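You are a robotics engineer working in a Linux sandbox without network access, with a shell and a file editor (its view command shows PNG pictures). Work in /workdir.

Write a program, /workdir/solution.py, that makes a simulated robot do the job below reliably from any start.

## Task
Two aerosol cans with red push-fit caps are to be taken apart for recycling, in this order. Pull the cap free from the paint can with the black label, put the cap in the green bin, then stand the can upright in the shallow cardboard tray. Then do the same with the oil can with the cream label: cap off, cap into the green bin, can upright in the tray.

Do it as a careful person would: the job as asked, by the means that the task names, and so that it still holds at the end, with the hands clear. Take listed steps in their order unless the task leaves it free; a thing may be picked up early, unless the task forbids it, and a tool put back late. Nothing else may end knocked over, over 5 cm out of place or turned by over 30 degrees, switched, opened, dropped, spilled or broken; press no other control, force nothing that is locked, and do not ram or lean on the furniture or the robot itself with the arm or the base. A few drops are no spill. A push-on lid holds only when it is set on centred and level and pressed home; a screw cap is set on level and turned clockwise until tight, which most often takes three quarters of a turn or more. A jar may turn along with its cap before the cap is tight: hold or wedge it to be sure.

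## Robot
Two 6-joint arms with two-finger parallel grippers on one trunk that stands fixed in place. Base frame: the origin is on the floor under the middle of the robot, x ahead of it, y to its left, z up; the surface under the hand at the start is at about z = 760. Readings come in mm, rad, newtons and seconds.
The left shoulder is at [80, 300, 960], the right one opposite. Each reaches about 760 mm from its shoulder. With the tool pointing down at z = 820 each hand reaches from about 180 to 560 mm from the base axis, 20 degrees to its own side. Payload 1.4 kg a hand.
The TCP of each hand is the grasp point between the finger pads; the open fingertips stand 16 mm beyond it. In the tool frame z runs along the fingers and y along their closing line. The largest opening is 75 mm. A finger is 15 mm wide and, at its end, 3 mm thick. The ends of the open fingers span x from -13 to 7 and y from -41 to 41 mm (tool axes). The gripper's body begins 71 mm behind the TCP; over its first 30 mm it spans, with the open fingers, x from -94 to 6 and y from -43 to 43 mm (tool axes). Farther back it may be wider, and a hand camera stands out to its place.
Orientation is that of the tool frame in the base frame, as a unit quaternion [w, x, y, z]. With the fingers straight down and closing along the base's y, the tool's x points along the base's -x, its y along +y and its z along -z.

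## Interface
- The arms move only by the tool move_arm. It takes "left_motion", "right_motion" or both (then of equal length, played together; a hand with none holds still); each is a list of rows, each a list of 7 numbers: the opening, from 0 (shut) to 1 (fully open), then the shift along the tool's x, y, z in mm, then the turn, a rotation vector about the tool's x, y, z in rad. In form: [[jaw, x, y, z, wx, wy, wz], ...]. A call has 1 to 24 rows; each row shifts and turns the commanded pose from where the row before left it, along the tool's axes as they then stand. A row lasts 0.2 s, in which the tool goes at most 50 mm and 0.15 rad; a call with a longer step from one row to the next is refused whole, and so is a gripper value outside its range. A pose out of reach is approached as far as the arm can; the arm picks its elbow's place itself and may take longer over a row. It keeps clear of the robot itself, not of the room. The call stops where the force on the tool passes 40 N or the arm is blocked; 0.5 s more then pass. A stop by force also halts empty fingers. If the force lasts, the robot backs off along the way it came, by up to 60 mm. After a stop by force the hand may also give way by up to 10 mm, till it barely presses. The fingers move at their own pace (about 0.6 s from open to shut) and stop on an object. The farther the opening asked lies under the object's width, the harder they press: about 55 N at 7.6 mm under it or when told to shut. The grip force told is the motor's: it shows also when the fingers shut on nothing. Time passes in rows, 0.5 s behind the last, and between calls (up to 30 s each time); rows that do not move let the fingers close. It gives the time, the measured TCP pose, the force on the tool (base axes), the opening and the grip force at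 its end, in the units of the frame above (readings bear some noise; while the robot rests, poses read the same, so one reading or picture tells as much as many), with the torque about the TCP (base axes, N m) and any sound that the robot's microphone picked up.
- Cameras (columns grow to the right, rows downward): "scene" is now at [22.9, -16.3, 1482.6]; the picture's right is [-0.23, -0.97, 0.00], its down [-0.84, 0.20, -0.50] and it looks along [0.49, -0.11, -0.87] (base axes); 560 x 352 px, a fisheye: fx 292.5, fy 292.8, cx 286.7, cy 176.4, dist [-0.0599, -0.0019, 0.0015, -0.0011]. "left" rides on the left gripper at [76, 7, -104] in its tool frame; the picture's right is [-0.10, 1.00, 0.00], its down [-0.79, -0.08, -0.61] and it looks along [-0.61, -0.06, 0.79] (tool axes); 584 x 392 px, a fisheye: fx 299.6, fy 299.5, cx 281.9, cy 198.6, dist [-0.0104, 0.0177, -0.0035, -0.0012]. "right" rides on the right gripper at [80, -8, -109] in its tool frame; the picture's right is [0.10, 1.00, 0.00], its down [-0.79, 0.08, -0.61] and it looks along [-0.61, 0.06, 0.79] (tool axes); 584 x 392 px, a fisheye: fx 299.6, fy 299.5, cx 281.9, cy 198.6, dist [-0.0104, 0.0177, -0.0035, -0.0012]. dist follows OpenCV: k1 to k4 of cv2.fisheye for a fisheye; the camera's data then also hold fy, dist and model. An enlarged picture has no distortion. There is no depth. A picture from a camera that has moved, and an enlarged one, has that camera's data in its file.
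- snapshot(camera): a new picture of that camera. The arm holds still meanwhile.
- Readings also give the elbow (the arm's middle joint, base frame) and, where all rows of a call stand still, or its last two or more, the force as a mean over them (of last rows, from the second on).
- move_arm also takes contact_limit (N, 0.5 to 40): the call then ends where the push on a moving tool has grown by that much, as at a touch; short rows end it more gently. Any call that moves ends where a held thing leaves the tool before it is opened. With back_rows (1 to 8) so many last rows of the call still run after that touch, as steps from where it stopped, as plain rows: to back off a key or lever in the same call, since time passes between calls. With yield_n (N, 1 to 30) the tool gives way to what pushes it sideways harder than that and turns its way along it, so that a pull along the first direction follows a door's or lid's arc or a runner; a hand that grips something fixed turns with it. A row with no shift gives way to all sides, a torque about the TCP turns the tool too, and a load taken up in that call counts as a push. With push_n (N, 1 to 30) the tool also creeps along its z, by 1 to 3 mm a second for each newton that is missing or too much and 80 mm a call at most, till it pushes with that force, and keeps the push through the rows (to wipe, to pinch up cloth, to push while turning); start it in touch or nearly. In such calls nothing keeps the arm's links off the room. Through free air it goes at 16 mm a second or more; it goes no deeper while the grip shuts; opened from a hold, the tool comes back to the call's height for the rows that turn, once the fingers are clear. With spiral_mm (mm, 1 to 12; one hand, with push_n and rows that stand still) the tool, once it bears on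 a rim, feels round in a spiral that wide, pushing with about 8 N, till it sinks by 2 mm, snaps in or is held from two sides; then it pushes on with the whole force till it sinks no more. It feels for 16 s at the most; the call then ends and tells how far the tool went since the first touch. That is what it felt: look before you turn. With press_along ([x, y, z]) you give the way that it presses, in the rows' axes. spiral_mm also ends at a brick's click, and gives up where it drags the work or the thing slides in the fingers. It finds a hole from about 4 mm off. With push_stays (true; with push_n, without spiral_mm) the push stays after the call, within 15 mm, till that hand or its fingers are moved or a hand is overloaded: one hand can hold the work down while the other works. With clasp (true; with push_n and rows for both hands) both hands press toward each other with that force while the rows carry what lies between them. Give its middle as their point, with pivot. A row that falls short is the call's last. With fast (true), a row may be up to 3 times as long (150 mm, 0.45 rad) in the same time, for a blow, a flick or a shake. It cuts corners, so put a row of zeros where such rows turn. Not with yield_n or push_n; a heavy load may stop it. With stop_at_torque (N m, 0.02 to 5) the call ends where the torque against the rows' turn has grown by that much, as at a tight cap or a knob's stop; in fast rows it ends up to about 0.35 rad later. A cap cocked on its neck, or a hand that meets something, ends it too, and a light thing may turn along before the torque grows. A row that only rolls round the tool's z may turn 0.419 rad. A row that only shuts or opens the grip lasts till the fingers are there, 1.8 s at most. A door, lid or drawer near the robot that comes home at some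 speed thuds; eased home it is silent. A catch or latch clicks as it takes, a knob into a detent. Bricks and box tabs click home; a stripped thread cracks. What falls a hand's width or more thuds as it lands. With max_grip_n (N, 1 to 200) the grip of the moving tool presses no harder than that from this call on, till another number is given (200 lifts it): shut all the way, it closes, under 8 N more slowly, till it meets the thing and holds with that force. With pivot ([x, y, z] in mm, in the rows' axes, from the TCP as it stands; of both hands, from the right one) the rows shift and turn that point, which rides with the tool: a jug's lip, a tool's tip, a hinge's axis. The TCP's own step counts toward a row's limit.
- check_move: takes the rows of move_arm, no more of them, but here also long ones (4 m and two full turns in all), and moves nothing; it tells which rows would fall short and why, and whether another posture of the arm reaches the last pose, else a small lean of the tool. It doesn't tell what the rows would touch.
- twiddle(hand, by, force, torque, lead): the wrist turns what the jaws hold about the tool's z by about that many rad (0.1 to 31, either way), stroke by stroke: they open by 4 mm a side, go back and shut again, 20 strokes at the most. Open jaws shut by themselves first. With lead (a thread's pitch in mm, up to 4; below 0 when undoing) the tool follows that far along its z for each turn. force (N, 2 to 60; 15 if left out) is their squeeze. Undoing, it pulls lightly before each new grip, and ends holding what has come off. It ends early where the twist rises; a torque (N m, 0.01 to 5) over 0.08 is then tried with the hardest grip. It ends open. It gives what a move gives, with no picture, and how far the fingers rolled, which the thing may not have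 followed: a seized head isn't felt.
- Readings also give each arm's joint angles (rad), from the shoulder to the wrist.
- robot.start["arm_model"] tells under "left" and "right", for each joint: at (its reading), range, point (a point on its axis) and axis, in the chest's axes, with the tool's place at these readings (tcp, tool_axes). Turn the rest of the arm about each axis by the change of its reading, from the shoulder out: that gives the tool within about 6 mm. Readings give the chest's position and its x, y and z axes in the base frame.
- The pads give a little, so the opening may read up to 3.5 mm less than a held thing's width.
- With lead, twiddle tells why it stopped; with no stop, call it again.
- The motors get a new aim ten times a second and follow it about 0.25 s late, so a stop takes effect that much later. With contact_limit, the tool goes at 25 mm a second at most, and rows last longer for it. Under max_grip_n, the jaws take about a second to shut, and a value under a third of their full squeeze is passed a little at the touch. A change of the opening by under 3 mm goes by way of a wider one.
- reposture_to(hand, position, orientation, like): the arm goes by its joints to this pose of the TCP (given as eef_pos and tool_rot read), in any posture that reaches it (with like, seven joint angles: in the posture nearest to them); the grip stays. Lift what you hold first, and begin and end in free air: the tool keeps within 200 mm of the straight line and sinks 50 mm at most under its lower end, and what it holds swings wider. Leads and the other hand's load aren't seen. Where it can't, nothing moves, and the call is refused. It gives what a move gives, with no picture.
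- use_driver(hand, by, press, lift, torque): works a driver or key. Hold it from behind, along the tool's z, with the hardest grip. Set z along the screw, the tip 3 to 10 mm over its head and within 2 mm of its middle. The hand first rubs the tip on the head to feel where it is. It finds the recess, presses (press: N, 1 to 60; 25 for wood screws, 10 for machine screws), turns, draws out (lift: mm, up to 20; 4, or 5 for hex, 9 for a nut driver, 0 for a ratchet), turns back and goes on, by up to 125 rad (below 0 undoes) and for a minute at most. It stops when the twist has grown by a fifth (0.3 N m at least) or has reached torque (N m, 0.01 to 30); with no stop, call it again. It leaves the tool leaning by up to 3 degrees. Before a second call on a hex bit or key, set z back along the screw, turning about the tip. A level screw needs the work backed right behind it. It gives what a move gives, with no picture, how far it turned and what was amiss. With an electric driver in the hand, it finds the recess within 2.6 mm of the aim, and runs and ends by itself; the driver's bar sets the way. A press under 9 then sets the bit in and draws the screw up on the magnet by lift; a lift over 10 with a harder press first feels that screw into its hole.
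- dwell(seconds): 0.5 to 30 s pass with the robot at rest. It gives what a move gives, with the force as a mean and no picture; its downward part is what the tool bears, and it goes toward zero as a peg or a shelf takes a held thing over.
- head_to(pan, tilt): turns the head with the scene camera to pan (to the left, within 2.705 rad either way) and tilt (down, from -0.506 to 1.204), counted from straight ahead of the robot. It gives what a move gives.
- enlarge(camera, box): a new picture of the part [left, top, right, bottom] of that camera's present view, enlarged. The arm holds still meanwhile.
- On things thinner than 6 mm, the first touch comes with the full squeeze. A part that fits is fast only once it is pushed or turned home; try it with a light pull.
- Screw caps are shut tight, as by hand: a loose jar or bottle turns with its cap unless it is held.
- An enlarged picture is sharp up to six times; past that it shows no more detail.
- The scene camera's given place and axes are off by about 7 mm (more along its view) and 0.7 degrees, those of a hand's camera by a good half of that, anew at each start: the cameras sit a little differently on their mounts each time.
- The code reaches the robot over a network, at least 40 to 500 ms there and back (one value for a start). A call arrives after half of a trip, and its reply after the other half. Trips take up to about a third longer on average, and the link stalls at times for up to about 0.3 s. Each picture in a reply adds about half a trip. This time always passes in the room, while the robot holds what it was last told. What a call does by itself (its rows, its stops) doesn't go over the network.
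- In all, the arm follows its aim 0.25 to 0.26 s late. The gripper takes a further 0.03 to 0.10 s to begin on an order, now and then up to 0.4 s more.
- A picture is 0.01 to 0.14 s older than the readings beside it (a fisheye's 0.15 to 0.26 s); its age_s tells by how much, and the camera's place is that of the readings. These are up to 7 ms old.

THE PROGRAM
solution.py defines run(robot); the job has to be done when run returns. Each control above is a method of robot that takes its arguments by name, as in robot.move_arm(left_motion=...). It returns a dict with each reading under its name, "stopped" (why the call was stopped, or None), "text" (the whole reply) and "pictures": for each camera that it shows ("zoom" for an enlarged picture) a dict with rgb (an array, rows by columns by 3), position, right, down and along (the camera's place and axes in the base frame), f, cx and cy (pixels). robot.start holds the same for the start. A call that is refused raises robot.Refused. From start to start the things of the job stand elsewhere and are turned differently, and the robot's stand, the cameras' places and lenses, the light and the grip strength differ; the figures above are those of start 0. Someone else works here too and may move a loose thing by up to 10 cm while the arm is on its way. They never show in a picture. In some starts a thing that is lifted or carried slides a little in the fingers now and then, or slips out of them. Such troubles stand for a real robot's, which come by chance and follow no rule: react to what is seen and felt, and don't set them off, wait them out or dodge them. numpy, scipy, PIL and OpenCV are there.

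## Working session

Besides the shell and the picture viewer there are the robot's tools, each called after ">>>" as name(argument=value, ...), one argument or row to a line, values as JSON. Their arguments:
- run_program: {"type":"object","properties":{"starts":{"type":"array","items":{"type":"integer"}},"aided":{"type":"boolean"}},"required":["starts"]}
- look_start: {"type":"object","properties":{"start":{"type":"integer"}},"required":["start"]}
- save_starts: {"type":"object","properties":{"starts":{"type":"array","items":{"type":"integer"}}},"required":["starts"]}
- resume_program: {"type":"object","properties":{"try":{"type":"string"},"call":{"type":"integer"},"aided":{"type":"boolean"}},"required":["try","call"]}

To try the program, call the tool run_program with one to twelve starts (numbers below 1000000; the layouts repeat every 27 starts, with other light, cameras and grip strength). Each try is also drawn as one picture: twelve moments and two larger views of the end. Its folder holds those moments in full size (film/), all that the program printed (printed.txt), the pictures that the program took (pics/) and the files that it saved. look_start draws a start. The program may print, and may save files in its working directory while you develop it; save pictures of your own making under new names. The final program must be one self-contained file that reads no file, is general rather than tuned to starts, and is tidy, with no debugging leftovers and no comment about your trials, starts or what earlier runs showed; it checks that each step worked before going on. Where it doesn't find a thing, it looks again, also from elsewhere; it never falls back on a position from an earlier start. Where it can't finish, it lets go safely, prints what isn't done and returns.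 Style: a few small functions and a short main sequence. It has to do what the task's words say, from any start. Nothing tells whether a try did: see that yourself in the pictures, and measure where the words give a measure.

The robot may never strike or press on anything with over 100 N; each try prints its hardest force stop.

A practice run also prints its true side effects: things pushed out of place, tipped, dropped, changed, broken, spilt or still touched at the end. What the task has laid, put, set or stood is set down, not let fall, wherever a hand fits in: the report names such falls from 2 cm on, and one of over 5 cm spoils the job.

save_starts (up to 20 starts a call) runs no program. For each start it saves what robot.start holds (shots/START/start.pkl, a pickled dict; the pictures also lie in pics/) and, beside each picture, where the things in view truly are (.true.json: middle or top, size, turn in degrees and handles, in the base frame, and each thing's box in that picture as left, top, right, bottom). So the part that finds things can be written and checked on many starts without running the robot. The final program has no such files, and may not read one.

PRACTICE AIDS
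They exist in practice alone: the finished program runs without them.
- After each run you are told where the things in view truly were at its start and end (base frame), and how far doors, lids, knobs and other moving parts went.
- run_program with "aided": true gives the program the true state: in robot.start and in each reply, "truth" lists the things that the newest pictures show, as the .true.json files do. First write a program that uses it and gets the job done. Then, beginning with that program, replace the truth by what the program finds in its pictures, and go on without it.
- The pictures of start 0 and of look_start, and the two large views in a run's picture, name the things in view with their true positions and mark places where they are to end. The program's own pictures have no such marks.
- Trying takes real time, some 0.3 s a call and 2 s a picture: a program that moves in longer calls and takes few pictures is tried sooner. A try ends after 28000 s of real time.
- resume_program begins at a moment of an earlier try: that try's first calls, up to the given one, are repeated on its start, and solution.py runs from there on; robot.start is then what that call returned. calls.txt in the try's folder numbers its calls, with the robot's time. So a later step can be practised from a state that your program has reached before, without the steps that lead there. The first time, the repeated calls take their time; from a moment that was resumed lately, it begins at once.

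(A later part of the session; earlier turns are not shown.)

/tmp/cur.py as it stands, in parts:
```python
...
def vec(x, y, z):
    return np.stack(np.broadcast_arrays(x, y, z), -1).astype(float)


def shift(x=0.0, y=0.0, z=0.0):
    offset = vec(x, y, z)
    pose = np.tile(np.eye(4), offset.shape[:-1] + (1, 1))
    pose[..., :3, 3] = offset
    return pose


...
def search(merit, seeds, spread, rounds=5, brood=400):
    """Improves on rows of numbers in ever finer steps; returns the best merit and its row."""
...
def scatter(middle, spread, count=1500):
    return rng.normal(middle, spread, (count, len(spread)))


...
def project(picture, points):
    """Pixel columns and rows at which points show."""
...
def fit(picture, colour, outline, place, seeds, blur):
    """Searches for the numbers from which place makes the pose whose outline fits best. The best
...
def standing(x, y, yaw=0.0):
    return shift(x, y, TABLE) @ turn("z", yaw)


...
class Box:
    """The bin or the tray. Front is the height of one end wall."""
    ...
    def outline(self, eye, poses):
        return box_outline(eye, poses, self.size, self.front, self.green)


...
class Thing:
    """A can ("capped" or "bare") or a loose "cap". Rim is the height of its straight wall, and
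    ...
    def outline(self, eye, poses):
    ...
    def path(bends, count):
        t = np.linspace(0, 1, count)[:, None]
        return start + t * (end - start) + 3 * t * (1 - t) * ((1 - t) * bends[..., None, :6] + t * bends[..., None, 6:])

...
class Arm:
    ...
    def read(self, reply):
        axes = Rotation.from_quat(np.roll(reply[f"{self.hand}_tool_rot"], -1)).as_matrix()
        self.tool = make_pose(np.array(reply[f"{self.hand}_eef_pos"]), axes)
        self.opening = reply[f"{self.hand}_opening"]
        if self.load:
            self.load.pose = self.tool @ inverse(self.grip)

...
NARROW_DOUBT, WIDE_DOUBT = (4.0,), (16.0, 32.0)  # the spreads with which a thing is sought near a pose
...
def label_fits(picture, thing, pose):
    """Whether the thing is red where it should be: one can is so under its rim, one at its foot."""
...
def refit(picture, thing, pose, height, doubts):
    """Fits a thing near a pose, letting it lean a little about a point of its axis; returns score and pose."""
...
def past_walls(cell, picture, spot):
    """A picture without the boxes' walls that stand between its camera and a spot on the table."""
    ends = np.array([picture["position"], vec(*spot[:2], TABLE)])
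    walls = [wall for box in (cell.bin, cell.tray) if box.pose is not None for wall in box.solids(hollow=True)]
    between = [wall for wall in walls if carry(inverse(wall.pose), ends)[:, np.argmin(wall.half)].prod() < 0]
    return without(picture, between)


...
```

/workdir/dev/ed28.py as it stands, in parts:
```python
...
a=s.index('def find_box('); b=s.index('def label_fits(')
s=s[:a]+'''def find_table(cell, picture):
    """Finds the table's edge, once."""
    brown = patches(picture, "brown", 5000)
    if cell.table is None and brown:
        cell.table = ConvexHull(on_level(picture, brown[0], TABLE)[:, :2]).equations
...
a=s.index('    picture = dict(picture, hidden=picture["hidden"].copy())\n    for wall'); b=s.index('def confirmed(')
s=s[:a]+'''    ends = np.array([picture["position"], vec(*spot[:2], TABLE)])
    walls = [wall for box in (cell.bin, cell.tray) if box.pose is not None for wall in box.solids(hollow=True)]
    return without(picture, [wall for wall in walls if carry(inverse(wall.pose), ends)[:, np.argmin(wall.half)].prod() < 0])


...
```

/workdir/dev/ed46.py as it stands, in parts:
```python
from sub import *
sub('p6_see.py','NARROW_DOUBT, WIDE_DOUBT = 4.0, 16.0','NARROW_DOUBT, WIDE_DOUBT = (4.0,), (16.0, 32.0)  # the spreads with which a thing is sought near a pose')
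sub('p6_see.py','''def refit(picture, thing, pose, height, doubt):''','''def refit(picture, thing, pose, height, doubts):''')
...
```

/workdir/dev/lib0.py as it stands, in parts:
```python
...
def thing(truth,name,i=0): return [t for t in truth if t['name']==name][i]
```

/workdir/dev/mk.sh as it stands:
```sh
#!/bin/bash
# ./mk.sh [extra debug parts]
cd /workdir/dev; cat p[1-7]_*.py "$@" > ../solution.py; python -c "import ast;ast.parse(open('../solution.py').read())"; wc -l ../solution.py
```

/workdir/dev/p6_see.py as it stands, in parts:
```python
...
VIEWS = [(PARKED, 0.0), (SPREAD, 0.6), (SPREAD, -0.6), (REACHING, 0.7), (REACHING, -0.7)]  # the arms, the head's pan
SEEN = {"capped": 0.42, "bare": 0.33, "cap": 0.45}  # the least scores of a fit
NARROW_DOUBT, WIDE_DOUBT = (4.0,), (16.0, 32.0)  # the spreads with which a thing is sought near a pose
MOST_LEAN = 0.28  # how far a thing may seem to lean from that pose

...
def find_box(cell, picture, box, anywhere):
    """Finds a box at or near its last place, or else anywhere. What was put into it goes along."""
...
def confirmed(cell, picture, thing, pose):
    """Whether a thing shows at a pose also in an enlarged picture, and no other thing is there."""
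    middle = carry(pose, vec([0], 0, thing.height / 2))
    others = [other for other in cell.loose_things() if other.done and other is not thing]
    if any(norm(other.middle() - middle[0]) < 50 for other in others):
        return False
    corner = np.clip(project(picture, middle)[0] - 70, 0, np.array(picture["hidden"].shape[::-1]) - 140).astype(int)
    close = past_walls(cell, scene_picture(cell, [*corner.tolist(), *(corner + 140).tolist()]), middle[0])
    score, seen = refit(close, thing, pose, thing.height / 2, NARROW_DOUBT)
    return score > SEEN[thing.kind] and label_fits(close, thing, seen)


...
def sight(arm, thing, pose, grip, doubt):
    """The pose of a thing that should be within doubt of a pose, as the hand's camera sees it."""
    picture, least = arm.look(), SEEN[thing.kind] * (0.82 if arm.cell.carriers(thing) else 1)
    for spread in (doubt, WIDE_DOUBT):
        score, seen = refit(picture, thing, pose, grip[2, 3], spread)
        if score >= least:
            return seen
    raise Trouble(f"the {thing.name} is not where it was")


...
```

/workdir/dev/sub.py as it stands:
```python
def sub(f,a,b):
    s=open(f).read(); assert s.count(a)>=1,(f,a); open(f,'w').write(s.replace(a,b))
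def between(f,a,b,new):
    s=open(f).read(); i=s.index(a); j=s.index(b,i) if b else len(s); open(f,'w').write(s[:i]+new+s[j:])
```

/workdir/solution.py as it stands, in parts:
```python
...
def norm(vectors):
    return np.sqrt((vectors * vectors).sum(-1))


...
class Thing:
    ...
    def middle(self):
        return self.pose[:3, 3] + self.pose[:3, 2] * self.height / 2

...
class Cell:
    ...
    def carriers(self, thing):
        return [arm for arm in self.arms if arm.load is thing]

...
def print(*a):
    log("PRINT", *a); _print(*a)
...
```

View /workdir/runs/058_start8115/film.png

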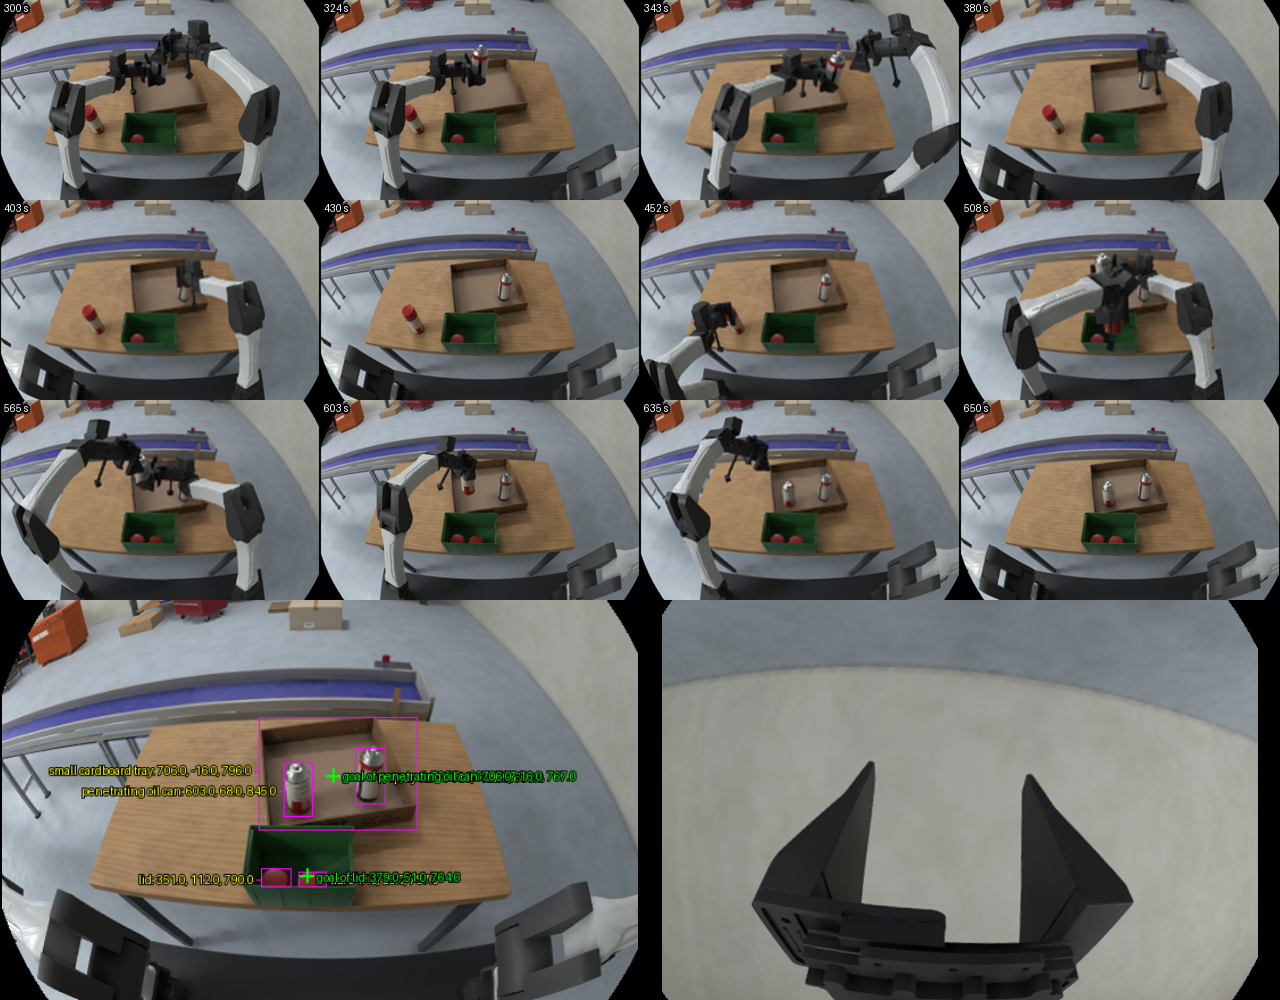

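```bash
cd /workdir/dev; ./mk.sh; mkdir -p bak59; cp p[1-7]_*.py ../solution.py bak59/; md5sum ../solution.py; awk 'length>120{print FILENAME": "FNR}' ../solution.py; grep -c -i "truth\|pickle\|open(\|debug" ../solution.py
```

```text
1520 ../solution.py
be9293226a29d8f9fa34dbc5d8fdd545  ../solution.py
0
```

>>> run_program(
  starts=[8122,8123,8126,16200,16203,16204,16205,16207,16209,16211,16213,16215],
  aided=false,
)

```text
start 8122: the program ran to its end; ended at 463 s after 186 calls; force stops 0; side effects: none; picture: runs/059_start8122/film.png
truly, at the start (base frame, mm): spray can middle [464.0, -359.0, 849.0], turned 155.0 degrees; lid middle [464.0, -359.0, 933.0], turned 155.0 degrees; bin green top [430.0, 33.0, 764.0], turned 6.0 degrees; small cardboard tray middle [784.0, -26.0, 796.0], turned 72.0 degrees; penetrating oil can middle [506.0, 281.0, 841.0], turned 166.0 degrees; lid middle [506.0, 281.0, 913.0], turned 166.0 degrees; parts bin middle [430.0, 33.0, 822.0], turned 6.0 degrees
truly, at the end (base frame, mm): spray can middle [705.0, -144.0, 853.0], turned -177.0 degrees; lid middle [403.0, -38.0, 790.0], turned -173.0 degrees; small cardboard tray middle [784.0, -26.0, 796.0], turned 72.0 degrees; penetrating oil can middle [706.0, 115.0, 845.0], turned 158.0 degrees; lid middle [397.0, 54.0, 802.0], turned 172.0 degrees
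Both caps are in the bin and both cans stand in the tray.

start 8123: the program ran to its end; ended at 439 s after 196 calls; force stops 0; side effects: none; picture: runs/059_start8123/film.png
truly, at the start (base frame, mm): spray can middle [495.0, -218.0, 849.0], turned -154.0 degrees; lid middle [495.0, -218.0, 933.0], turned -154.0 degrees; bin green top [411.0, 52.0, 764.0], turned 14.0 degrees; small cardboard tray middle [794.0, 37.0, 796.0], turned 107.0 degrees; penetrating oil can middle [470.0, 238.0, 841.0], turned -105.0 degrees; lid middle [470.0, 238.0, 913.0], turned -105.0 degrees; parts bin middle [411.0, 52.0, 822.0], turned 14.0 degrees
truly, at the end (base frame, mm): spray can middle [700.0, -122.0, 853.0], turned 156.0 degrees; lid middle [369.0, 104.0, 805.0], turned -153.0 degrees; bin green top [411.0, 52.0, 764.0], turned 14.0 degrees; small cardboard tray middle [794.0, 37.0, 796.0], turned 107.0 degrees; penetrating oil can middle [695.0, 142.0, 845.0], turned -143.0 degrees; lid middle [386.0, 9.0, 787.0], turned -98.0 degrees
Both caps are in the bin and both cans stand in the tray.

start 8126: the program ran to its end; ended at 439 s after 191 calls; force stops 0; side effects: none; picture: runs/059_start8126/film.png
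truly, at the start (base frame, mm): spray can middle [445.0, -393.0, 849.0], turned -79.0 degrees; lid middle [445.0, -393.0, 933.0], turned -79.0 degrees; bin green top [355.0, -142.0, 764.0], turned 13.0 degrees; small cardboard tray middle [761.0, -6.0, 796.0], turned 78.0 degrees; penetrating oil can middle [367.0, 209.0, 841.0], turned 19.0 degrees; lid middle [367.0, 209.0, 913.0], turned 19.0 degrees
truly, at the end (base frame, mm): spray can middle [638.0, -102.0, 853.0], turned -61.0 degrees; lid middle [304.0, -77.0, 790.0], turned -72.0 degrees; bin green top [356.0, -141.0, 764.0], turned 13.0 degrees; small cardboard tray middle [761.0, -6.0, 796.0], turned 78.0 degrees; penetrating oil can middle [684.0, 115.0, 845.0], turned 9.0 degrees; lid middle [327.0, -171.0, 787.0], turned 65.0 degrees
Both caps are in the bin and both cans stand in the tray.

start 16200: the program ran to its end; ended at 693 s after 294 calls; force stops 0; side effects: none; picture: runs/059_start16200/film.png
truly, at the start (base frame, mm): spray can middle [431.0, -304.0, 849.0], turned -13.0 degrees; lid middle [431.0, -304.0, 933.0], turned -13.0 degrees; bin green top [442.0, -6.0, 764.0], turned 174.0 degrees; small cardboard tray middle [792.0, -72.0, 796.0], turned -76.0 degrees; penetrating oil can middle [443.0, 337.0, 841.0], turned -128.0 degrees; lid middle [443.0, 337.0, 913.0], turned -128.0 degrees; parts bin middle [442.0, -6.0, 822.0], turned 174.0 degrees
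truly, at the end (base frame, mm): spray can middle [706.0, -139.0, 853.0], turned -40.0 degrees; lid middle [413.0, 65.0, 790.0], turned -47.0 degrees; bin green top [442.0, -6.0, 764.0], turned 174.0 degrees; small cardboard tray middle [792.0, -72.0, 796.0], turned -76.0 degrees; penetrating oil can middle [660.0, 22.0, 845.0], turned -158.0 degrees; lid middle [405.0, -18.0, 787.0], turned -147.0 degrees; parts bin middle [442.0, -6.0, 822.0], turned 174.0 degrees
can't find the oil can
can't find the oil can
Both caps are in the bin and both cans stand in the tray.

start 16203: the program ran to its end; ended at 425 s after 183 calls; force stops 0; side effects: none; picture: runs/059_start16203/film.png
truly, at the start (base frame, mm): spray can middle [490.0, -426.0, 849.0], turned 175.0 degrees; lid middle [490.0, -426.0, 933.0], turned 175.0 degrees; bin green top [359.0, -134.0, 764.0], turned 161.0 degrees; small cardboard tray middle [776.0, -143.0, 796.0], turned -10.0 degrees; penetrating oil can middle [461.0, 182.0, 841.0], turned 43.0 degrees; lid middle [461.0, 182.0, 913.0], turned 43.0 degrees; parts bin middle [359.0, -134.0, 822.0], turned 161.0 degrees
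truly, at the end (base frame, mm): spray can middle [677.0, -221.0, 853.0], turned 176.0 degrees; lid middle [349.0, -78.0, 804.0], turned -176.0 degrees; bin green top [360.0, -131.0, 764.0], turned 161.0 degrees; small cardboard tray middle [776.0, -143.0, 796.0], turned -10.0 degrees; penetrating oil can middle [674.0, 2.0, 845.0], turned 35.0 degrees; lid middle [309.0, -173.0, 787.0], turned 39.0 degrees
Both caps are in the bin and both cans stand in the tray.

start 16204: the program ran to its end; ended at 453 s after 190 calls; force stops 0; side effects: none; picture: runs/059_start16204/film.png
truly, at the start (base frame, mm): spray can middle [374.0, -166.0, 849.0], turned -25.0 degrees; lid middle [374.0, -166.0, 933.0], turned -25.0 degrees; bin green top [390.0, 113.0, 764.0], turned 180.0 degrees; small cardboard tray middle [750.0, 100.0, 796.0], turned -90.0 degrees; penetrating oil can middle [502.0, 309.0, 841.0], turned -168.0 degrees; lid middle [502.0, 309.0, 913.0], turned -168.0 degrees; parts bin middle [390.0, 113.0, 822.0], turned 180.0 degrees
truly, at the end (base frame, mm): spray can middle [639.0, -18.0, 853.0], turned -46.0 degrees; lid middle [360.0, 184.0, 790.0], turned -75.0 degrees; bin green top [392.0, 116.0, 764.0], turned 180.0 degrees; small cardboard tray middle [750.0, 100.0, 796.0], turned -90.0 degrees; penetrating oil can middle [648.0, 214.0, 845.0], turned 160.0 degrees; lid middle [355.0, 102.0, 787.0], turned -169.0 degrees
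Both caps are in the bin and both cans stand in the tray.

start 16205: the program ran to its end; ended at 477 s after 192 calls; force stops 0; side effects: none; picture: runs/059_start16205/film.png
truly, at the start (base frame, mm): spray can middle [491.0, -541.0, 849.0], turned 62.0 degrees; lid middle [491.0, -541.0, 933.0], turned 62.0 degrees; bin green top [416.0, -173.0, 764.0], turned -5.0 degrees; small cardboard tray middle [781.0, -177.0, 796.0], turned 170.0 degrees; penetrating oil can middle [541.0, 153.0, 841.0], turned -36.0 degrees; lid middle [541.0, 153.0, 913.0], turned -36.0 degrees
truly, at the end (base frame, mm): spray can middle [665.0, -257.0, 853.0], turned 102.0 degrees; lid middle [387.0, -108.0, 790.0], turned 80.0 degrees; bin green top [418.0, -172.0, 764.0], turned -5.0 degrees; small cardboard tray middle [781.0, -177.0, 796.0], turned 170.0 degrees; penetrating oil can middle [677.0, -75.0, 845.0], turned -114.0 degrees; lid middle [385.0, -202.0, 802.0], turned -87.0 degrees
Both caps are in the bin and both cans stand in the tray.

start 16207: the program ran to its end; ended at 411 s after 176 calls; force stops 0; side effects: none; picture: runs/059_start16207/film.png
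truly, at the start (base frame, mm): spray can middle [680.0, 139.0, 849.0], turned -73.0 degrees; lid middle [680.0, 139.0, 933.0], turned -73.0 degrees; bin green top [400.0, 308.0, 764.0], turned 45.0 degrees; small cardboard tray middle [656.0, 536.0, 796.0], turned -57.0 degrees; penetrating oil can middle [206.0, 566.0, 841.0], turned -3.0 degrees; lid middle [206.0, 566.0, 913.0], turned -3.0 degrees; parts bin middle [400.0, 308.0, 822.0], turned 45.0 degrees
truly, at the end (base frame, mm): spray can middle [593.0, 598.0, 853.0], turned 19.0 degrees; lid middle [370.0, 346.0, 797.0], turned -71.0 degrees; small cardboard tray middle [656.0, 536.0, 796.0], turned -57.0 degrees; penetrating oil can middle [697.0, 481.0, 845.0], turned -27.0 degrees; lid middle [407.0, 249.0, 787.0], turned -9.0 degrees
Both caps are in the bin and both cans stand in the tray.

start 16209: the program ran to its end; ended at 428 s after 181 calls; force stops 0; side effects: none; picture: runs/059_start16209/film.png
truly, at the start (base frame, mm): spray can middle [487.0, -458.0, 849.0], turned 40.0 degrees; lid middle [487.0, -458.0, 933.0], turned 40.0 degrees; bin green top [405.0, -114.0, 764.0], turned 171.0 degrees; small cardboard tray middle [761.0, -85.0, 796.0], turned -88.0 degrees; penetrating oil can middle [387.0, 106.0, 841.0], turned 171.0 degrees; lid middle [387.0, 106.0, 913.0], turned 171.0 degrees; parts bin middle [405.0, -114.0, 822.0], turned 171.0 degrees
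truly, at the end (base frame, mm): spray can middle [667.0, -203.0, 853.0], turned 56.0 degrees; lid middle [367.0, -170.0, 804.0], turned 52.0 degrees; bin green top [405.0, -114.0, 764.0], turned 171.0 degrees; small cardboard tray middle [761.0, -85.0, 796.0], turned -88.0 degrees; penetrating oil can middle [653.0, 34.0, 845.0], turned 158.0 degrees; lid middle [378.0, -74.0, 787.0], turned -166.0 degrees
Both caps are in the bin and both cans stand in the tray.

start 16211: the program ran to its end; ended at 419 s after 181 calls; force stops 0; side effects: none; picture: runs/059_start16211/film.png
truly, at the start (base frame, mm): spray can middle [364.0, -223.0, 849.0], turned 25.0 degrees; lid middle [364.0, -223.0, 933.0], turned 25.0 degrees; bin green top [390.0, 133.0, 764.0], turned 9.0 degrees; small cardboard tray middle [754.0, 19.0, 796.0], turned 73.0 degrees; penetrating oil can middle [501.0, 397.0, 841.0], turned 19.0 degrees; lid middle [501.0, 397.0, 913.0], turned 19.0 degrees; parts bin middle [390.0, 133.0, 822.0], turned 9.0 degrees
truly, at the end (base frame, mm): spray can middle [617.0, -42.0, 853.0], turned -5.0 degrees; lid middle [345.0, 203.0, 790.0], turned 7.0 degrees; bin green top [392.0, 136.0, 764.0], turned 8.0 degrees; small cardboard tray middle [754.0, 19.0, 796.0], turned 73.0 degrees; penetrating oil can middle [670.0, 155.0, 845.0], turned -27.0 degrees; lid middle [361.0, 119.0, 787.0], turned 3.0 degrees
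Both caps are in the bin and both cans stand in the tray.

start 16213: the program ran to its end; ended at 472 s after 187 calls; force stops 0; side effects: none; picture: runs/059_start16213/film.png
truly, at the start (base frame, mm): spray can middle [414.0, -401.0, 849.0], turned -39.0 degrees; lid middle [414.0, -401.0, 933.0], turned -39.0 degrees; bin green top [435.0, -121.0, 764.0], turned 169.0 degrees; small cardboard tray middle [802.0, -152.0, 796.0], turned -91.0 degrees; penetrating oil can middle [498.0, 199.0, 841.0], turned -100.0 degrees; lid middle [498.0, 199.0, 913.0], turned -100.0 degrees; parts bin middle [435.0, -121.0, 822.0], turned 169.0 degrees
truly, at the end (base frame, mm): spray can middle [684.0, -258.0, 853.0], turned -46.0 degrees; lid middle [417.0, -59.0, 790.0], turned -77.0 degrees; bin green top [436.0, -123.0, 764.0], turned 169.0 degrees; small cardboard tray middle [802.0, -152.0, 796.0], turned -91.0 degrees; penetrating oil can middle [665.0, -14.0, 845.0], turned -92.0 degrees; lid middle [391.0, -181.0, 787.0], turned -84.0 degrees
Both caps are in the bin and both cans stand in the tray.

start 16215: the program ran to its end; ended at 445 s after 189 calls; force stops 0; side effects: none; picture: runs/059_start16215/film.png
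truly, at the start (base frame, mm): spray can middle [411.0, -249.0, 849.0], turned 47.0 degrees; lid middle [411.0, -249.0, 933.0], turned 47.0 degrees; bin green top [378.0, 50.0, 764.0], turned 0.0 degrees; small cardboard tray middle [706.0, -16.0, 796.0], turned 101.0 degrees; penetrating oil can middle [428.0, 333.0, 841.0], turned -9.0 degrees; lid middle [428.0, 333.0, 913.0], turned -9.0 degrees; parts bin middle [378.0, 50.0, 822.0], turned 0.0 degrees
truly, at the end (base frame, mm): spray can middle [615.0, -138.0, 853.0], turned 38.0 degrees; lid middle [348.0, 124.0, 790.0], turned -2.0 degrees; bin green top [379.0, 51.0, 764.0], turned 0.0 degrees; small cardboard tray middle [706.0, -16.0, 796.0], turned 101.0 degrees; penetrating oil can middle [585.0, 66.0, 845.0], turned -78.0 degrees; lid middle [349.0, 26.0, 787.0], turned -22.0 degrees
Both caps are in the bin and both cans stand in the tray.
```

```bash
cd /workdir/dev; cat chk.py; ls ../runs/059_start16200/pics | grep png | tr '\n' ' '
```

```text
import numpy as np
# start: tray(x,y,yaw), bin(x,y,yaw), cans, caps   (true end positions from the run's report)
R={8100:((792,-72,-75),(442,-6,174),[(689,-206),(673,31)],[(449,42),(405,-35)]),
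8103:((776,-143,-10),(359,-134,161),[(670,-221),(670,8)],[(345,-178),(340,-80)]),
8104:((750,100,-90),(391,114,180),[(617,-19),(638,210)],[(360,192),(357,86)]),
8105:((781,-177,170),(416,-173,-5),[(668,-260),(678,-119)],[(376,-235),(385,-141)]),
8107:((656,536,-57),(402,306,45),[(597,591),(649,428)],[(338,321),(408,252)]),
8109:((761,-85,-88),(405,-114,170),[(650,-242),(665,32)],[(428,-68),(361,-164)]),
8111:((754,19,73),(390,133,9),[(617,-37),(656,173)],[(353,199),(364,113)]),
8116:((772,-204,-139),(533,41,125),[(621,-190),(687,-288)],[(486,46),(584,85)]),
8121:((690,157,-90),(400,157,0),[(588,49),(697,201)],[(372,122),(369,223)]),
8124:((828,-172,170),(478,-121,16),[(677,-267),(701,-17)],[(424,-62),(477,-138)]),
8125:((787,-52,-25),(443,-50,0),[(642,-97),(714,121)],[(460,22),(417,-78)])}
def depth(b,p,half):
    a=np.radians(b[2]); d=np.subtract(p,b[:2]); l=[d@[np.cos(a),np.sin(a)],d@[-np.sin(a),np.cos(a)]]
    return int(np.min(np.subtract(half,np.abs(l))))
for s,(t,b,cans,caps) in R.items(): print(s,'can axis inside tray edge',[depth(t,p,(192,192)) for p in cans],'cap inside bin edge',[depth(b,p,(75,117)) for p in caps])
000_left.png 000_right.png 000_scene.png 011_scene.png 012_zoom.png 014_zoom.png 017_right.png 019_right.png 032_left.png 035_left.png 048_right.png 067_right.png 075_right.png 078_right.png 096_scene.png 122_scene.png 123_zoom.png 124_zoom.png 127_left.png 129_left.png 139_right.png 142_right.png 153_left.png 169_left.png 176_left.png 178_left.png 193_scene.png 215_scene.png 216_zoom.png 217_zoom.png 218_zoom.png 219_zoom.png 224_scene.png 225_zoom.png 226_zoom.png 227_zoom.png 228_zoom.png 231_scene.png 232_zoom.png 233_zoom.png 234_zoom.png 242_scene.png 243_zoom.png 244_zoom.png 245_zoom.png 246_zoom.png 249_scene.png 250_zoom.png 251_zoom.png 252_zoom.png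 260_scene.png 261_zoom.png 262_zoom.png 263_zoom.png 264_zoom.png 269_scene.png 270_zoom.png 271_zoom.png 272_zoom.png 273_zoom.png 276_scene.png 277_zoom.png 278_zoom.png 279_zoom.png 286_scene.png 287_zoom.png 288_zoom.png 289_zoom.png 290_zoom.png 293_scene.png 294_zoom.png 295_zoom.png 296_zoom.png 304_scene.png 305_zoom.png 306_zoom.png 307_zoom.png 308_zoom.png 313_scene.png 314_zoom.png 315_zoom.png 316_zoom.png 317_zoom.png 320_scene.png 321_zoom.png 322_zoom.png 323_zoom.png 330_scene.png 331_zoom.png 332_zoom.png 
```

View /workdir/runs/059_start16200/film.png

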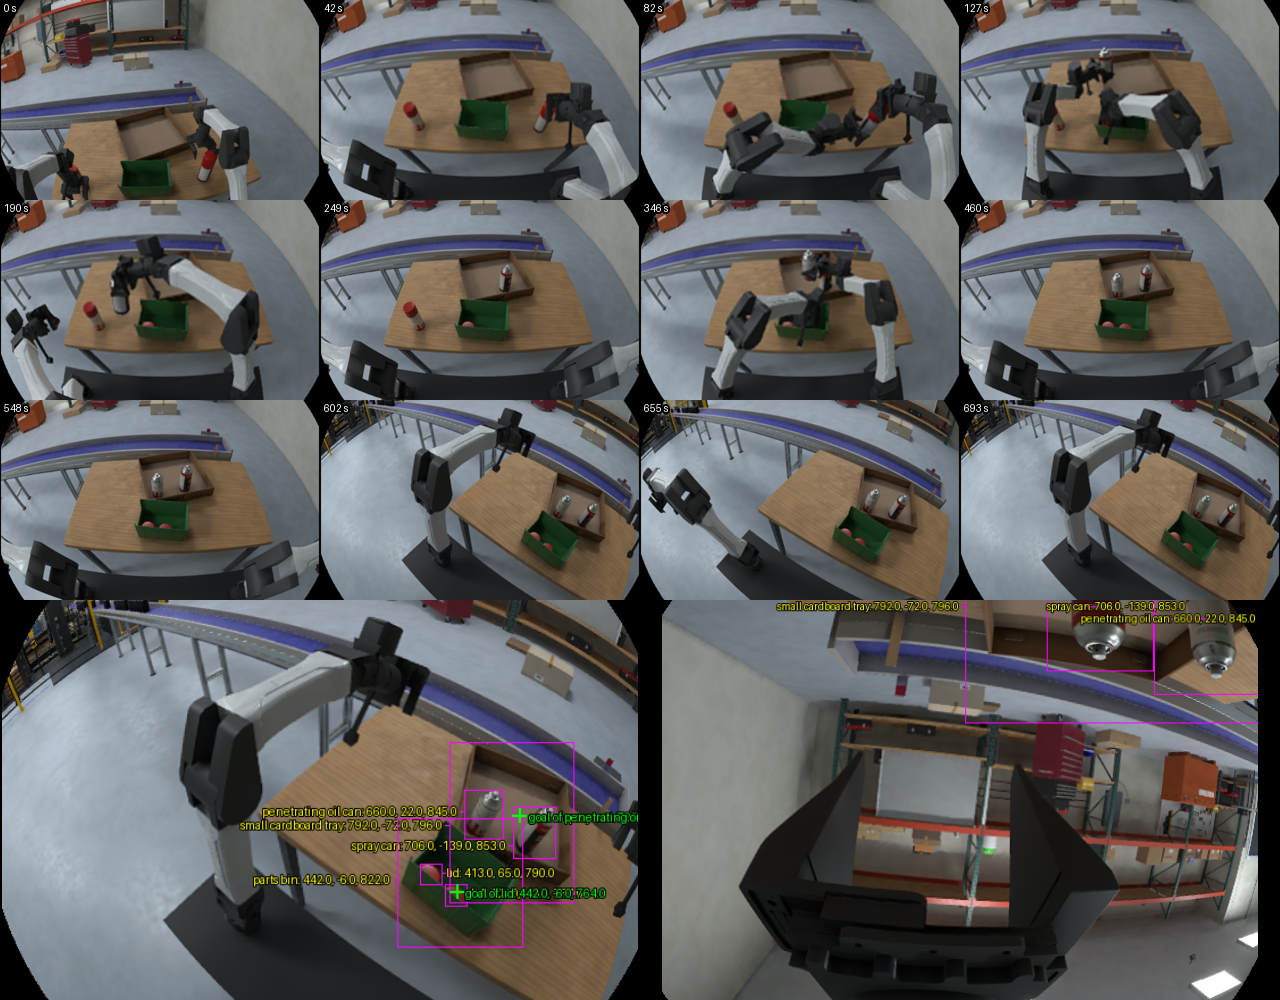

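```bash
cd /workdir/dev; cp ../solution.py /tmp/cur.py; cat > /tmp/o.py <<'EOF'
import sys,json,glob
sys.path.insert(0,'/tmp')
from cur import *
np.set_printoptions(precision=1,suppress=True,linewidth=200)
def load(f):
    p=json.load(open(f+'.json')); p['rgb']=cv2.imread(f+'.png')[:,:,::-1].copy(); p.setdefault('fy',p['f'])
    for k in ('position','right','down','along'): p[k]=np.array(p[k])
    p['hidden']=np.zeros(p['rgb'].shape[:2],np.float32); return p
can=Thing("oil can","bare",130,162,False)
class C: pass
cell=C(); cell.bin=Box("green bin",(235,150,125),65,4,True,standing(442,-6,np.radians(264))); cell.tray=Box("tray",(385,385,72),72,7,False,standing(792,-72,np.radians(-76)))
ims=[]
for f in "217 218 219 225 226 332".split():
    p=load(f'/workdir/runs/059_start16200/pics/{f}_zoom'); q=past_walls(cell,p,vec(660,22,0))
    s,seen=refit(q,can,standing(660,22),81,(12.,)); s2,seen2=refit(q,can,standing(*seen[:2,3]),81,NARROW_DOUBT)
    print(f,round(s,2),seen[:3,3],round(s2,2),label_fits(q,can,seen))
    im=(p['rgb'][:,:,::-1]*(1-.4*q['hidden'][...,None])).astype(np.uint8)
    o=can.outline(p['position'],seen[None])
    for uv in project(p,o[0])[0]: cv2.circle(im,tuple(np.round(uv).astype(int)),1,(0,255,0),-1)
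    ims.append(cv2.resize(im,(520,520)))
cv2.imwrite('/workdir/pics/a.png',np.vstack([np.hstack(ims[i:i+3]) for i in (0,3)]))
EOF
python /tmp/o.py
```

```text
217 0.43 [673.1  32.7 748.2] 0.42 True
218 0.43 [673.2  32.7 748.2] 0.42 True
219 0.43 [673.5  32.6 748. ] 0.41 True
225 0.38 [668.2  33.7 747.3] 0.37 True
226 0.38 [668.3  33.9 747.5] 0.37 True
332 0.37 [670.9  33.4 742.7] 0.35 True
```

View /workdir/pics/a.png

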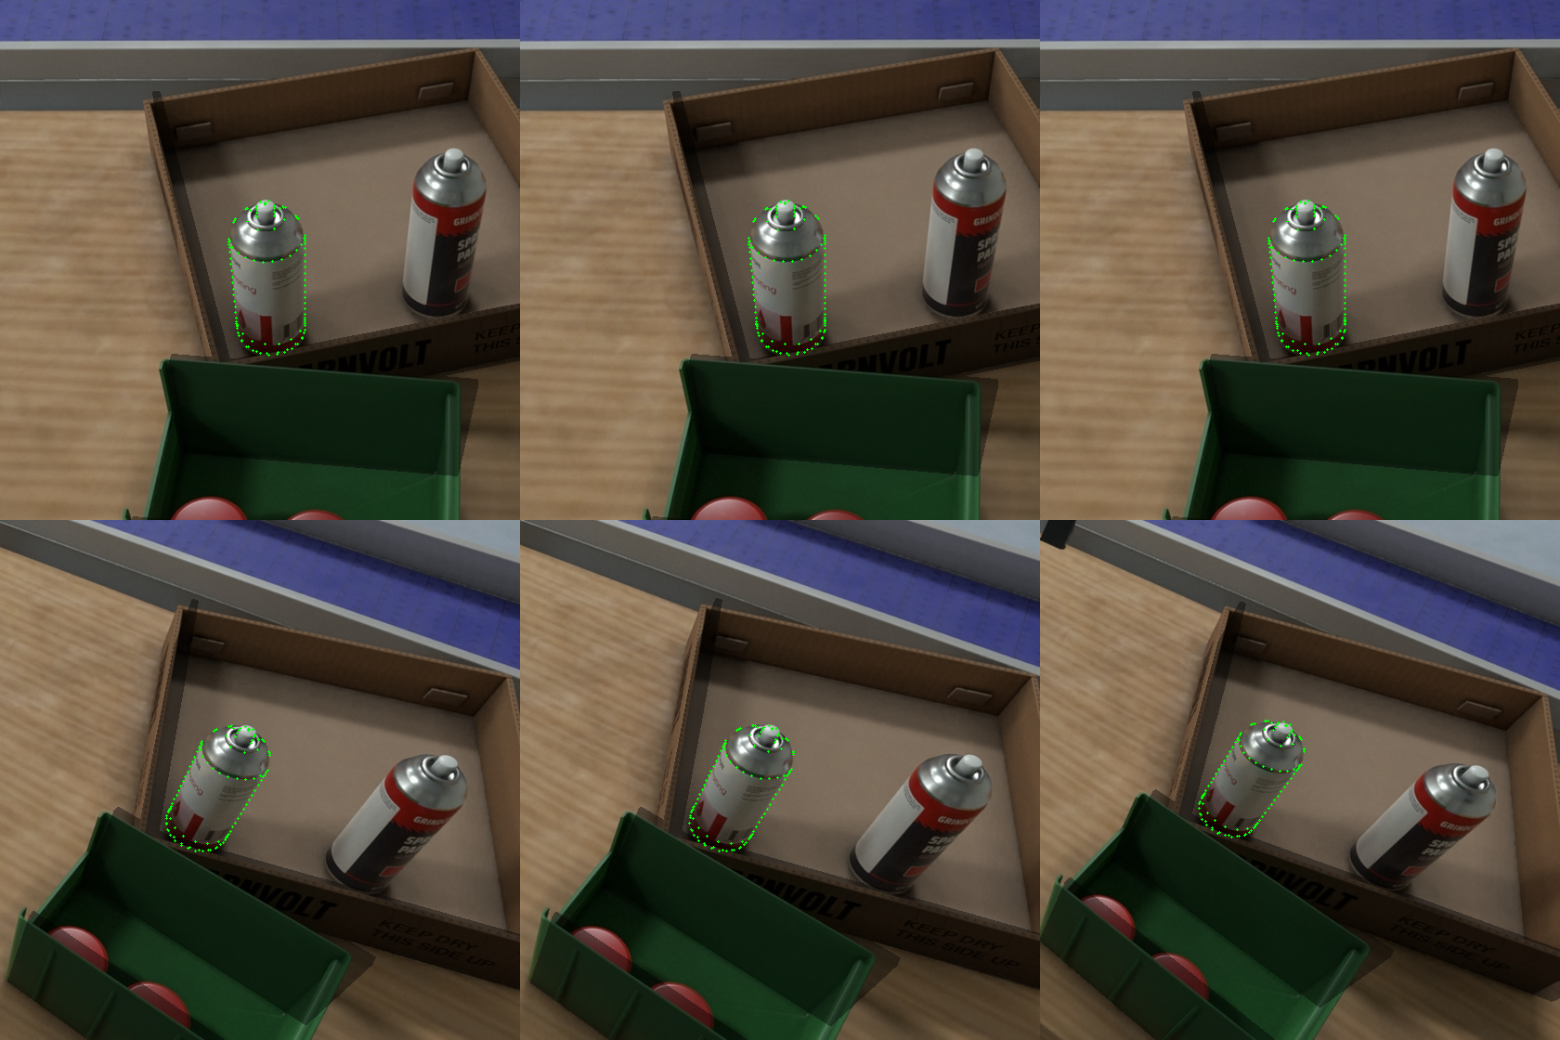

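```bash
cd /workdir/dev; cat >> /tmp/o.py <<'EOF'
print()
ims=[]
for sc,z in (("215","217"),("224","225"),("231","233"),("260","262"),("330","332")):
    P=load(f'/workdir/runs/059_start16200/pics/{sc}_scene'); p=load(f'/workdir/runs/059_start16200/pics/{z}_zoom')
    s,pose,_=fit(past_walls(cell,P,vec(660,22,0)),"red",can.outline,standing,scatter([660,22],[10,10],600),2.5)
    q=past_walls(cell,p,vec(660,22,0))
    out=[]
    for d in ((4.,),(4.,),(8.,),(8.,),(4.,8.)):
        s2,seen=refit(q,can,pose,81,d); out.append((round(float(s2),2),bool(label_fits(q,can,seen))))
    print(sc,round(s,2),pose[:3,3],out,seen[:3,3])
    im=cv2.resize(P['rgb'][:,:,::-1],None,fx=4,fy=4,interpolation=cv2.INTER_CUBIC)
    uvs=(project(P,can.outline(P['position'],pose[None])[0])[0]+.5)*4-.5
    for uv in uvs: cv2.circle(im,tuple(np.round(uv).astype(int)),1,(0,255,0),-1)
    c=uvs.mean(0).astype(int); ims.append(im[c[1]-170:c[1]+170,c[0]-170:c[0]+170])
cv2.imwrite('/workdir/pics/a.png',np.hstack(ims))
EOF
python /tmp/o.py | tail -5
```

```text
215 0.31 [664.8  34.6 760. ] [(0.41, True), (0.41, True), (0.42, True), (0.43, True), (0.43, True)] [671.2  32.6 750. ]
224 0.31 [653.8  36.9 760. ] [(0.35, True), (0.35, True), (0.37, True), (0.37, True), (0.38, True)] [665.5  33.5 750.8]
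231 0.31 [671.2  28.7 760. ] [(0.4, True), (0.4, True), (0.41, True), (0.41, True), (0.41, True)] [677.5  28.5 750.2]
260 0.31 [665.  35. 760.] [(0.4, True), (0.4, True), (0.41, True), (0.41, True), (0.42, True)] [672.   32.7 749.4]
330 0.29 [656.9  36.5 760. ] [(0.33, True), (0.33, True), (0.35, True), (0.35, True), (0.35, True)] [664.9  33.4 750.9]
```

View /workdir/pics/a.png

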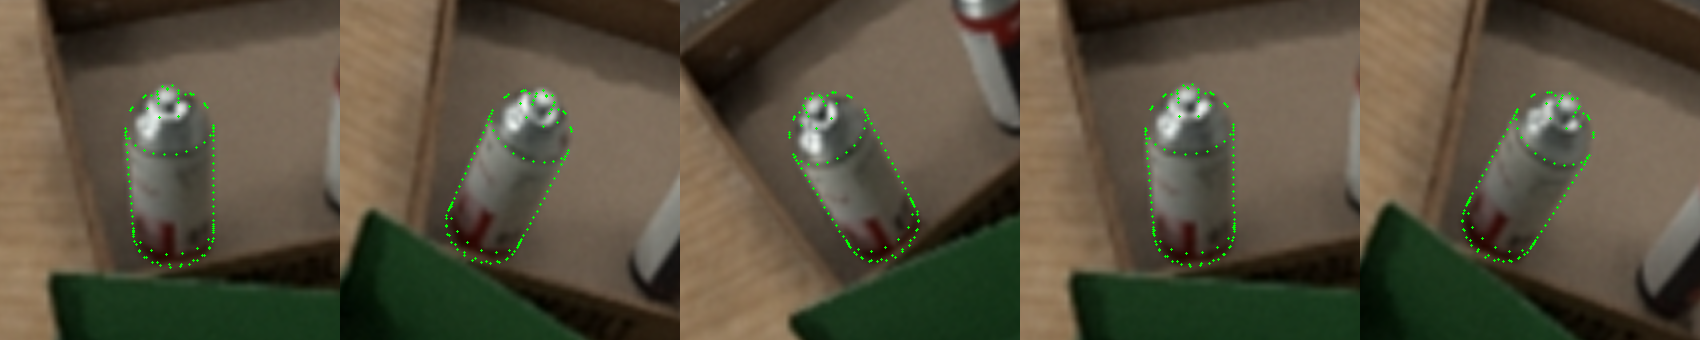

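```bash
cd /workdir/dev; cat > /tmp/o2.py <<'EOF'
exec(open('/tmp/o.py').read().split("ims=[]")[0])
cell.loose_things=lambda:[]
ims=[]
for sc,z in (("215","217"),("224","225"),("231","233"),("260","262"),("330","332")):
    P=load(f'/workdir/runs/059_start16200/pics/{sc}_scene'); p=load(f'/workdir/runs/059_start16200/pics/{z}_zoom')
    for b in (cell.bin,cell.tray): find_box(cell,P,b,False)
    s,pose,_=fit(past_walls(cell,P,vec(660,22,0)),"red",can.outline,standing,scatter([660,22],[10,10],600),2.5)
    q=past_walls(cell,p,pose[:3,3])
    out=[]
    for d in ((4.,),(8.,)):
        s2,seen=refit(q,can,pose,81,d); out.append((round(float(s2),2),bool(label_fits(q,can,seen))))
    junk=[round(float(refit(q,can,shift(x,y)@pose,81,(4.,))[0]),2) for x,y in ((100,0),(60,-70),(100,-70),(30,0),(0,-30),(0,70),(170,0))]
    print(sc,cell.tray.pose[:2,3],round(s,2),pose[:3,3],out,junk)
    im=(p['rgb'][:,:,::-1]*(1-.5*q['hidden'][...,None])+40*q['hidden'][...,None]).astype(np.uint8)
    for uv in project(p,can.outline(p['position'],seen[None])[0])[0]: cv2.circle(im,tuple(np.round(uv).astype(int)),1,(0,255,0),-1)
    ims.append(cv2.resize(im,(380,380)))
cv2.imwrite('/workdir/pics/a.png',np.hstack(ims))
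EOF
python /tmp/o2.py; python - <<'EOF'
import glob,re,numpy as np
v=[]
for f in sorted(glob.glob('/workdir/runs/04[1-9]*/out.txt')+glob.glob('/workdir/runs/05*/out.txt')):
    best={}
    for l in open(f):
        m=re.search(r'fit (\d+) zoom oil can/bare ([\d.]+)',l)
        if m: best[m[1]]=max(best.get(m[1],0),float(m[2]))
    v+=[(s,f.split('/')[-2],k) for k,s in best.items()]
print(len(v),sorted(v)[:15])
EOF
```

```text
215 [802.5 -60.7] 0.32 [659.8  34.5 760. ] [(0.32, True), (0.35, True)] [0.08, 0.05, 0.05, 0.17, 0.2, 0.09, 0.06]
224 [791.9 -57.4] 0.31 [655.5  36.4 760. ] [(0.35, True), (0.37, True)] [0.1, 0.06, 0.06, 0.15, 0.2, 0.09, 0.05]
231 [808.8 -66.8] 0.31 [666.2  28.7 760. ] [(0.3, True), (0.33, True)] [0.08, 0.06, 0.06, 0.19, 0.21, 0.14, 0.06]
260 [804.9 -61.2] 0.32 [659.4  34.8 760. ] [(0.3, True), (0.33, True)] [0.08, 0.05, 0.05, 0.17, 0.22, 0.11, 0.05]
330 [789.4 -57.1] 0.3 [657.1  36.4 760. ] [(0.35, True), (0.37, True)] [0.09, 0.06, 0.07, 0.14, 0.21, 0.07, 0.06]
65 [(0.07, '048_start810016', '38'), (0.07, '048_start810016', '45'), (0.08, '048_start810016', '34'), (0.08, '048_start810016', '50'), (0.08, '048_start810016', '53'), (0.32, '048_start810016', '36'), (0.34, '041_start5400', '26'), (0.38, '048_start54017', '26'), (0.39, '051_start810012', '26'), (0.41, '047_start4333', '28'), (0.41, '048_start270006', '28'), (0.42, '047_start4332', '26'), (0.43, '041_start5412', '26'), (0.43, '048_start54008', '26'), (0.43, '050_start4332', '26')]
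```

View /workdir/pics/a.png

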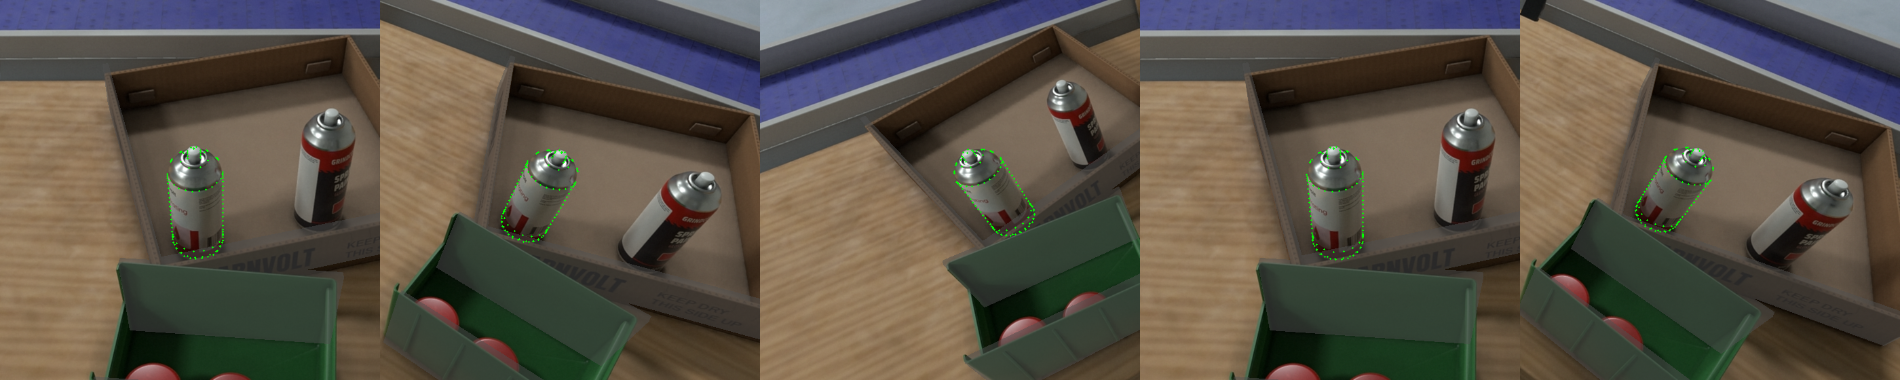

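```bash
cd /workdir/dev; cat > /tmp/e.py <<'EOF'
from sub import *
sub("p6_see.py", '''    return score > SEEN[thing.kind] and label_fits(close, thing, seen)
''', '''    expected = thing.done and norm(thing.middle() - middle[0]) < 35
    return score > SEEN[thing.kind] * (EXPECTED if expected else 1) and label_fits(close, thing, seen)
''')
sub("p6_see.py", '''(0.82 if arm.cell.carriers(thing) else 1)''', '''(EXPECTED if arm.cell.carriers(thing) else 1)''')
sub("p6_see.py", '''  # the least scores of a fit
''', '''  # the least scores of a fit
EXPECTED = 0.82  # the share of that which will do where a hand holds a thing or has put it
''')
EOF
PYTHONPATH=. python /tmp/e.py; ./mk.sh; diff bak59/p6_see.py p6_see.py; awk 'length>120{print FILENAME": "FNR}' ../solution.py; grep -n "0.82" ../solution.py; grep -n "fit 3[4-9] \|PRINT" ../runs/048_start810016/out.txt | cut -c1-140 | head -30; mkdir -p bak60; cp p[1-7]_*.py ../solution.py bak60/; md5sum ../solution.py
```

```text
1522 ../solution.py
9a10
> EXPECTED = 0.82  # the share of that which will do where a hand holds a thing or has put it
103c104,105
<     return score > SEEN[thing.kind] and label_fits(close, thing, seen)
---
>     expected = thing.done and norm(thing.middle() - middle[0]) < 35
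>     return score > SEEN[thing.kind] * (EXPECTED if expected else 1) and label_fits(close, thing, seen)
199c201
<     picture, least = arm.look(), SEEN[thing.kind] * (0.82 if arm.cell.carriers(thing) else 1)
---
>     picture, least = arm.look(), SEEN[thing.kind] * (EXPECTED if arm.cell.carriers(thing) else 1)
974:EXPECTED = 0.82  # the share of that which will do where a hand holds a thing or has put it
51:  68.1 PRINT the paint can slipped out of the right hand
325: 558.5   fit 34 zoom oil can/bare 0.08 [-1.7  0.4 -0.9  0.4 -1. ]
326: 558.5   fit 34 zoom oil can/bare 0.08 [-1.9  0.2 -0.9  0.4 -1.1]
331: 582.9   fit 35 scene oil can/bare 0.20 [ 554.6 -181.7]
332: 582.9   fit 35 scene oil can/bare 0.24 [538.   65.9]
333: 582.9   fit 35 scene oil can/bare 0.34 [569.4  93.6  -0.3]
334: 582.9   fit 36 zoom oil can/bare 0.32 [-18.3   0.5  -6.2   0.6   2.2]
335: 582.9   fit 36 zoom oil can/bare 0.32 [-16.7   0.4  -8.1   0.7   2.5]
336: 588.9   fit 37 scene oil can/bare 0.17 [ 573.7 -196.2]
337: 588.9   fit 37 scene oil can/bare 0.17 [ 570.9 -196.3]
338: 588.9   fit 37 scene oil can/bare 0.32 [667.7  67.8   3.4]
339: 588.9   fit 38 zoom oil can/bare 0.07 [ 0.2 -0.8 -0.5  0.2 -1.2]
340: 588.9   fit 38 zoom oil can/bare 0.07 [-0.2 -1.  -0.3  0.2 -0.9]
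341: 588.9 PRINT can't find the oil can
349: 612.0   fit 39 scene green bin/ 0.70 [534.6  48.4  34.8  -1.6]
350: 612.0   fit 39 scene green bin/ 0.70 [534.9  48.5  35.   -1.8]
351: 612.0   fit 39 scene tray/ 0.55 [ 761.8 -196.9   41.1    4.8]
352: 612.0   fit 39 scene tray/ 0.55 [ 761.7 -196.9   41.2    5.1]
353: 612.0   fit 39 scene paint can/bare 0.27 [ 674.8 -260.7]
374: 659.1 PRINT can't find the oil can
412: 730.4 PRINT can't find the oil can
430: 753.6 PRINT Both caps are in the bin and both cans stand in the tray.
c5c72476ba1876c6b106a13cb0eff05f  ../solution.py
```

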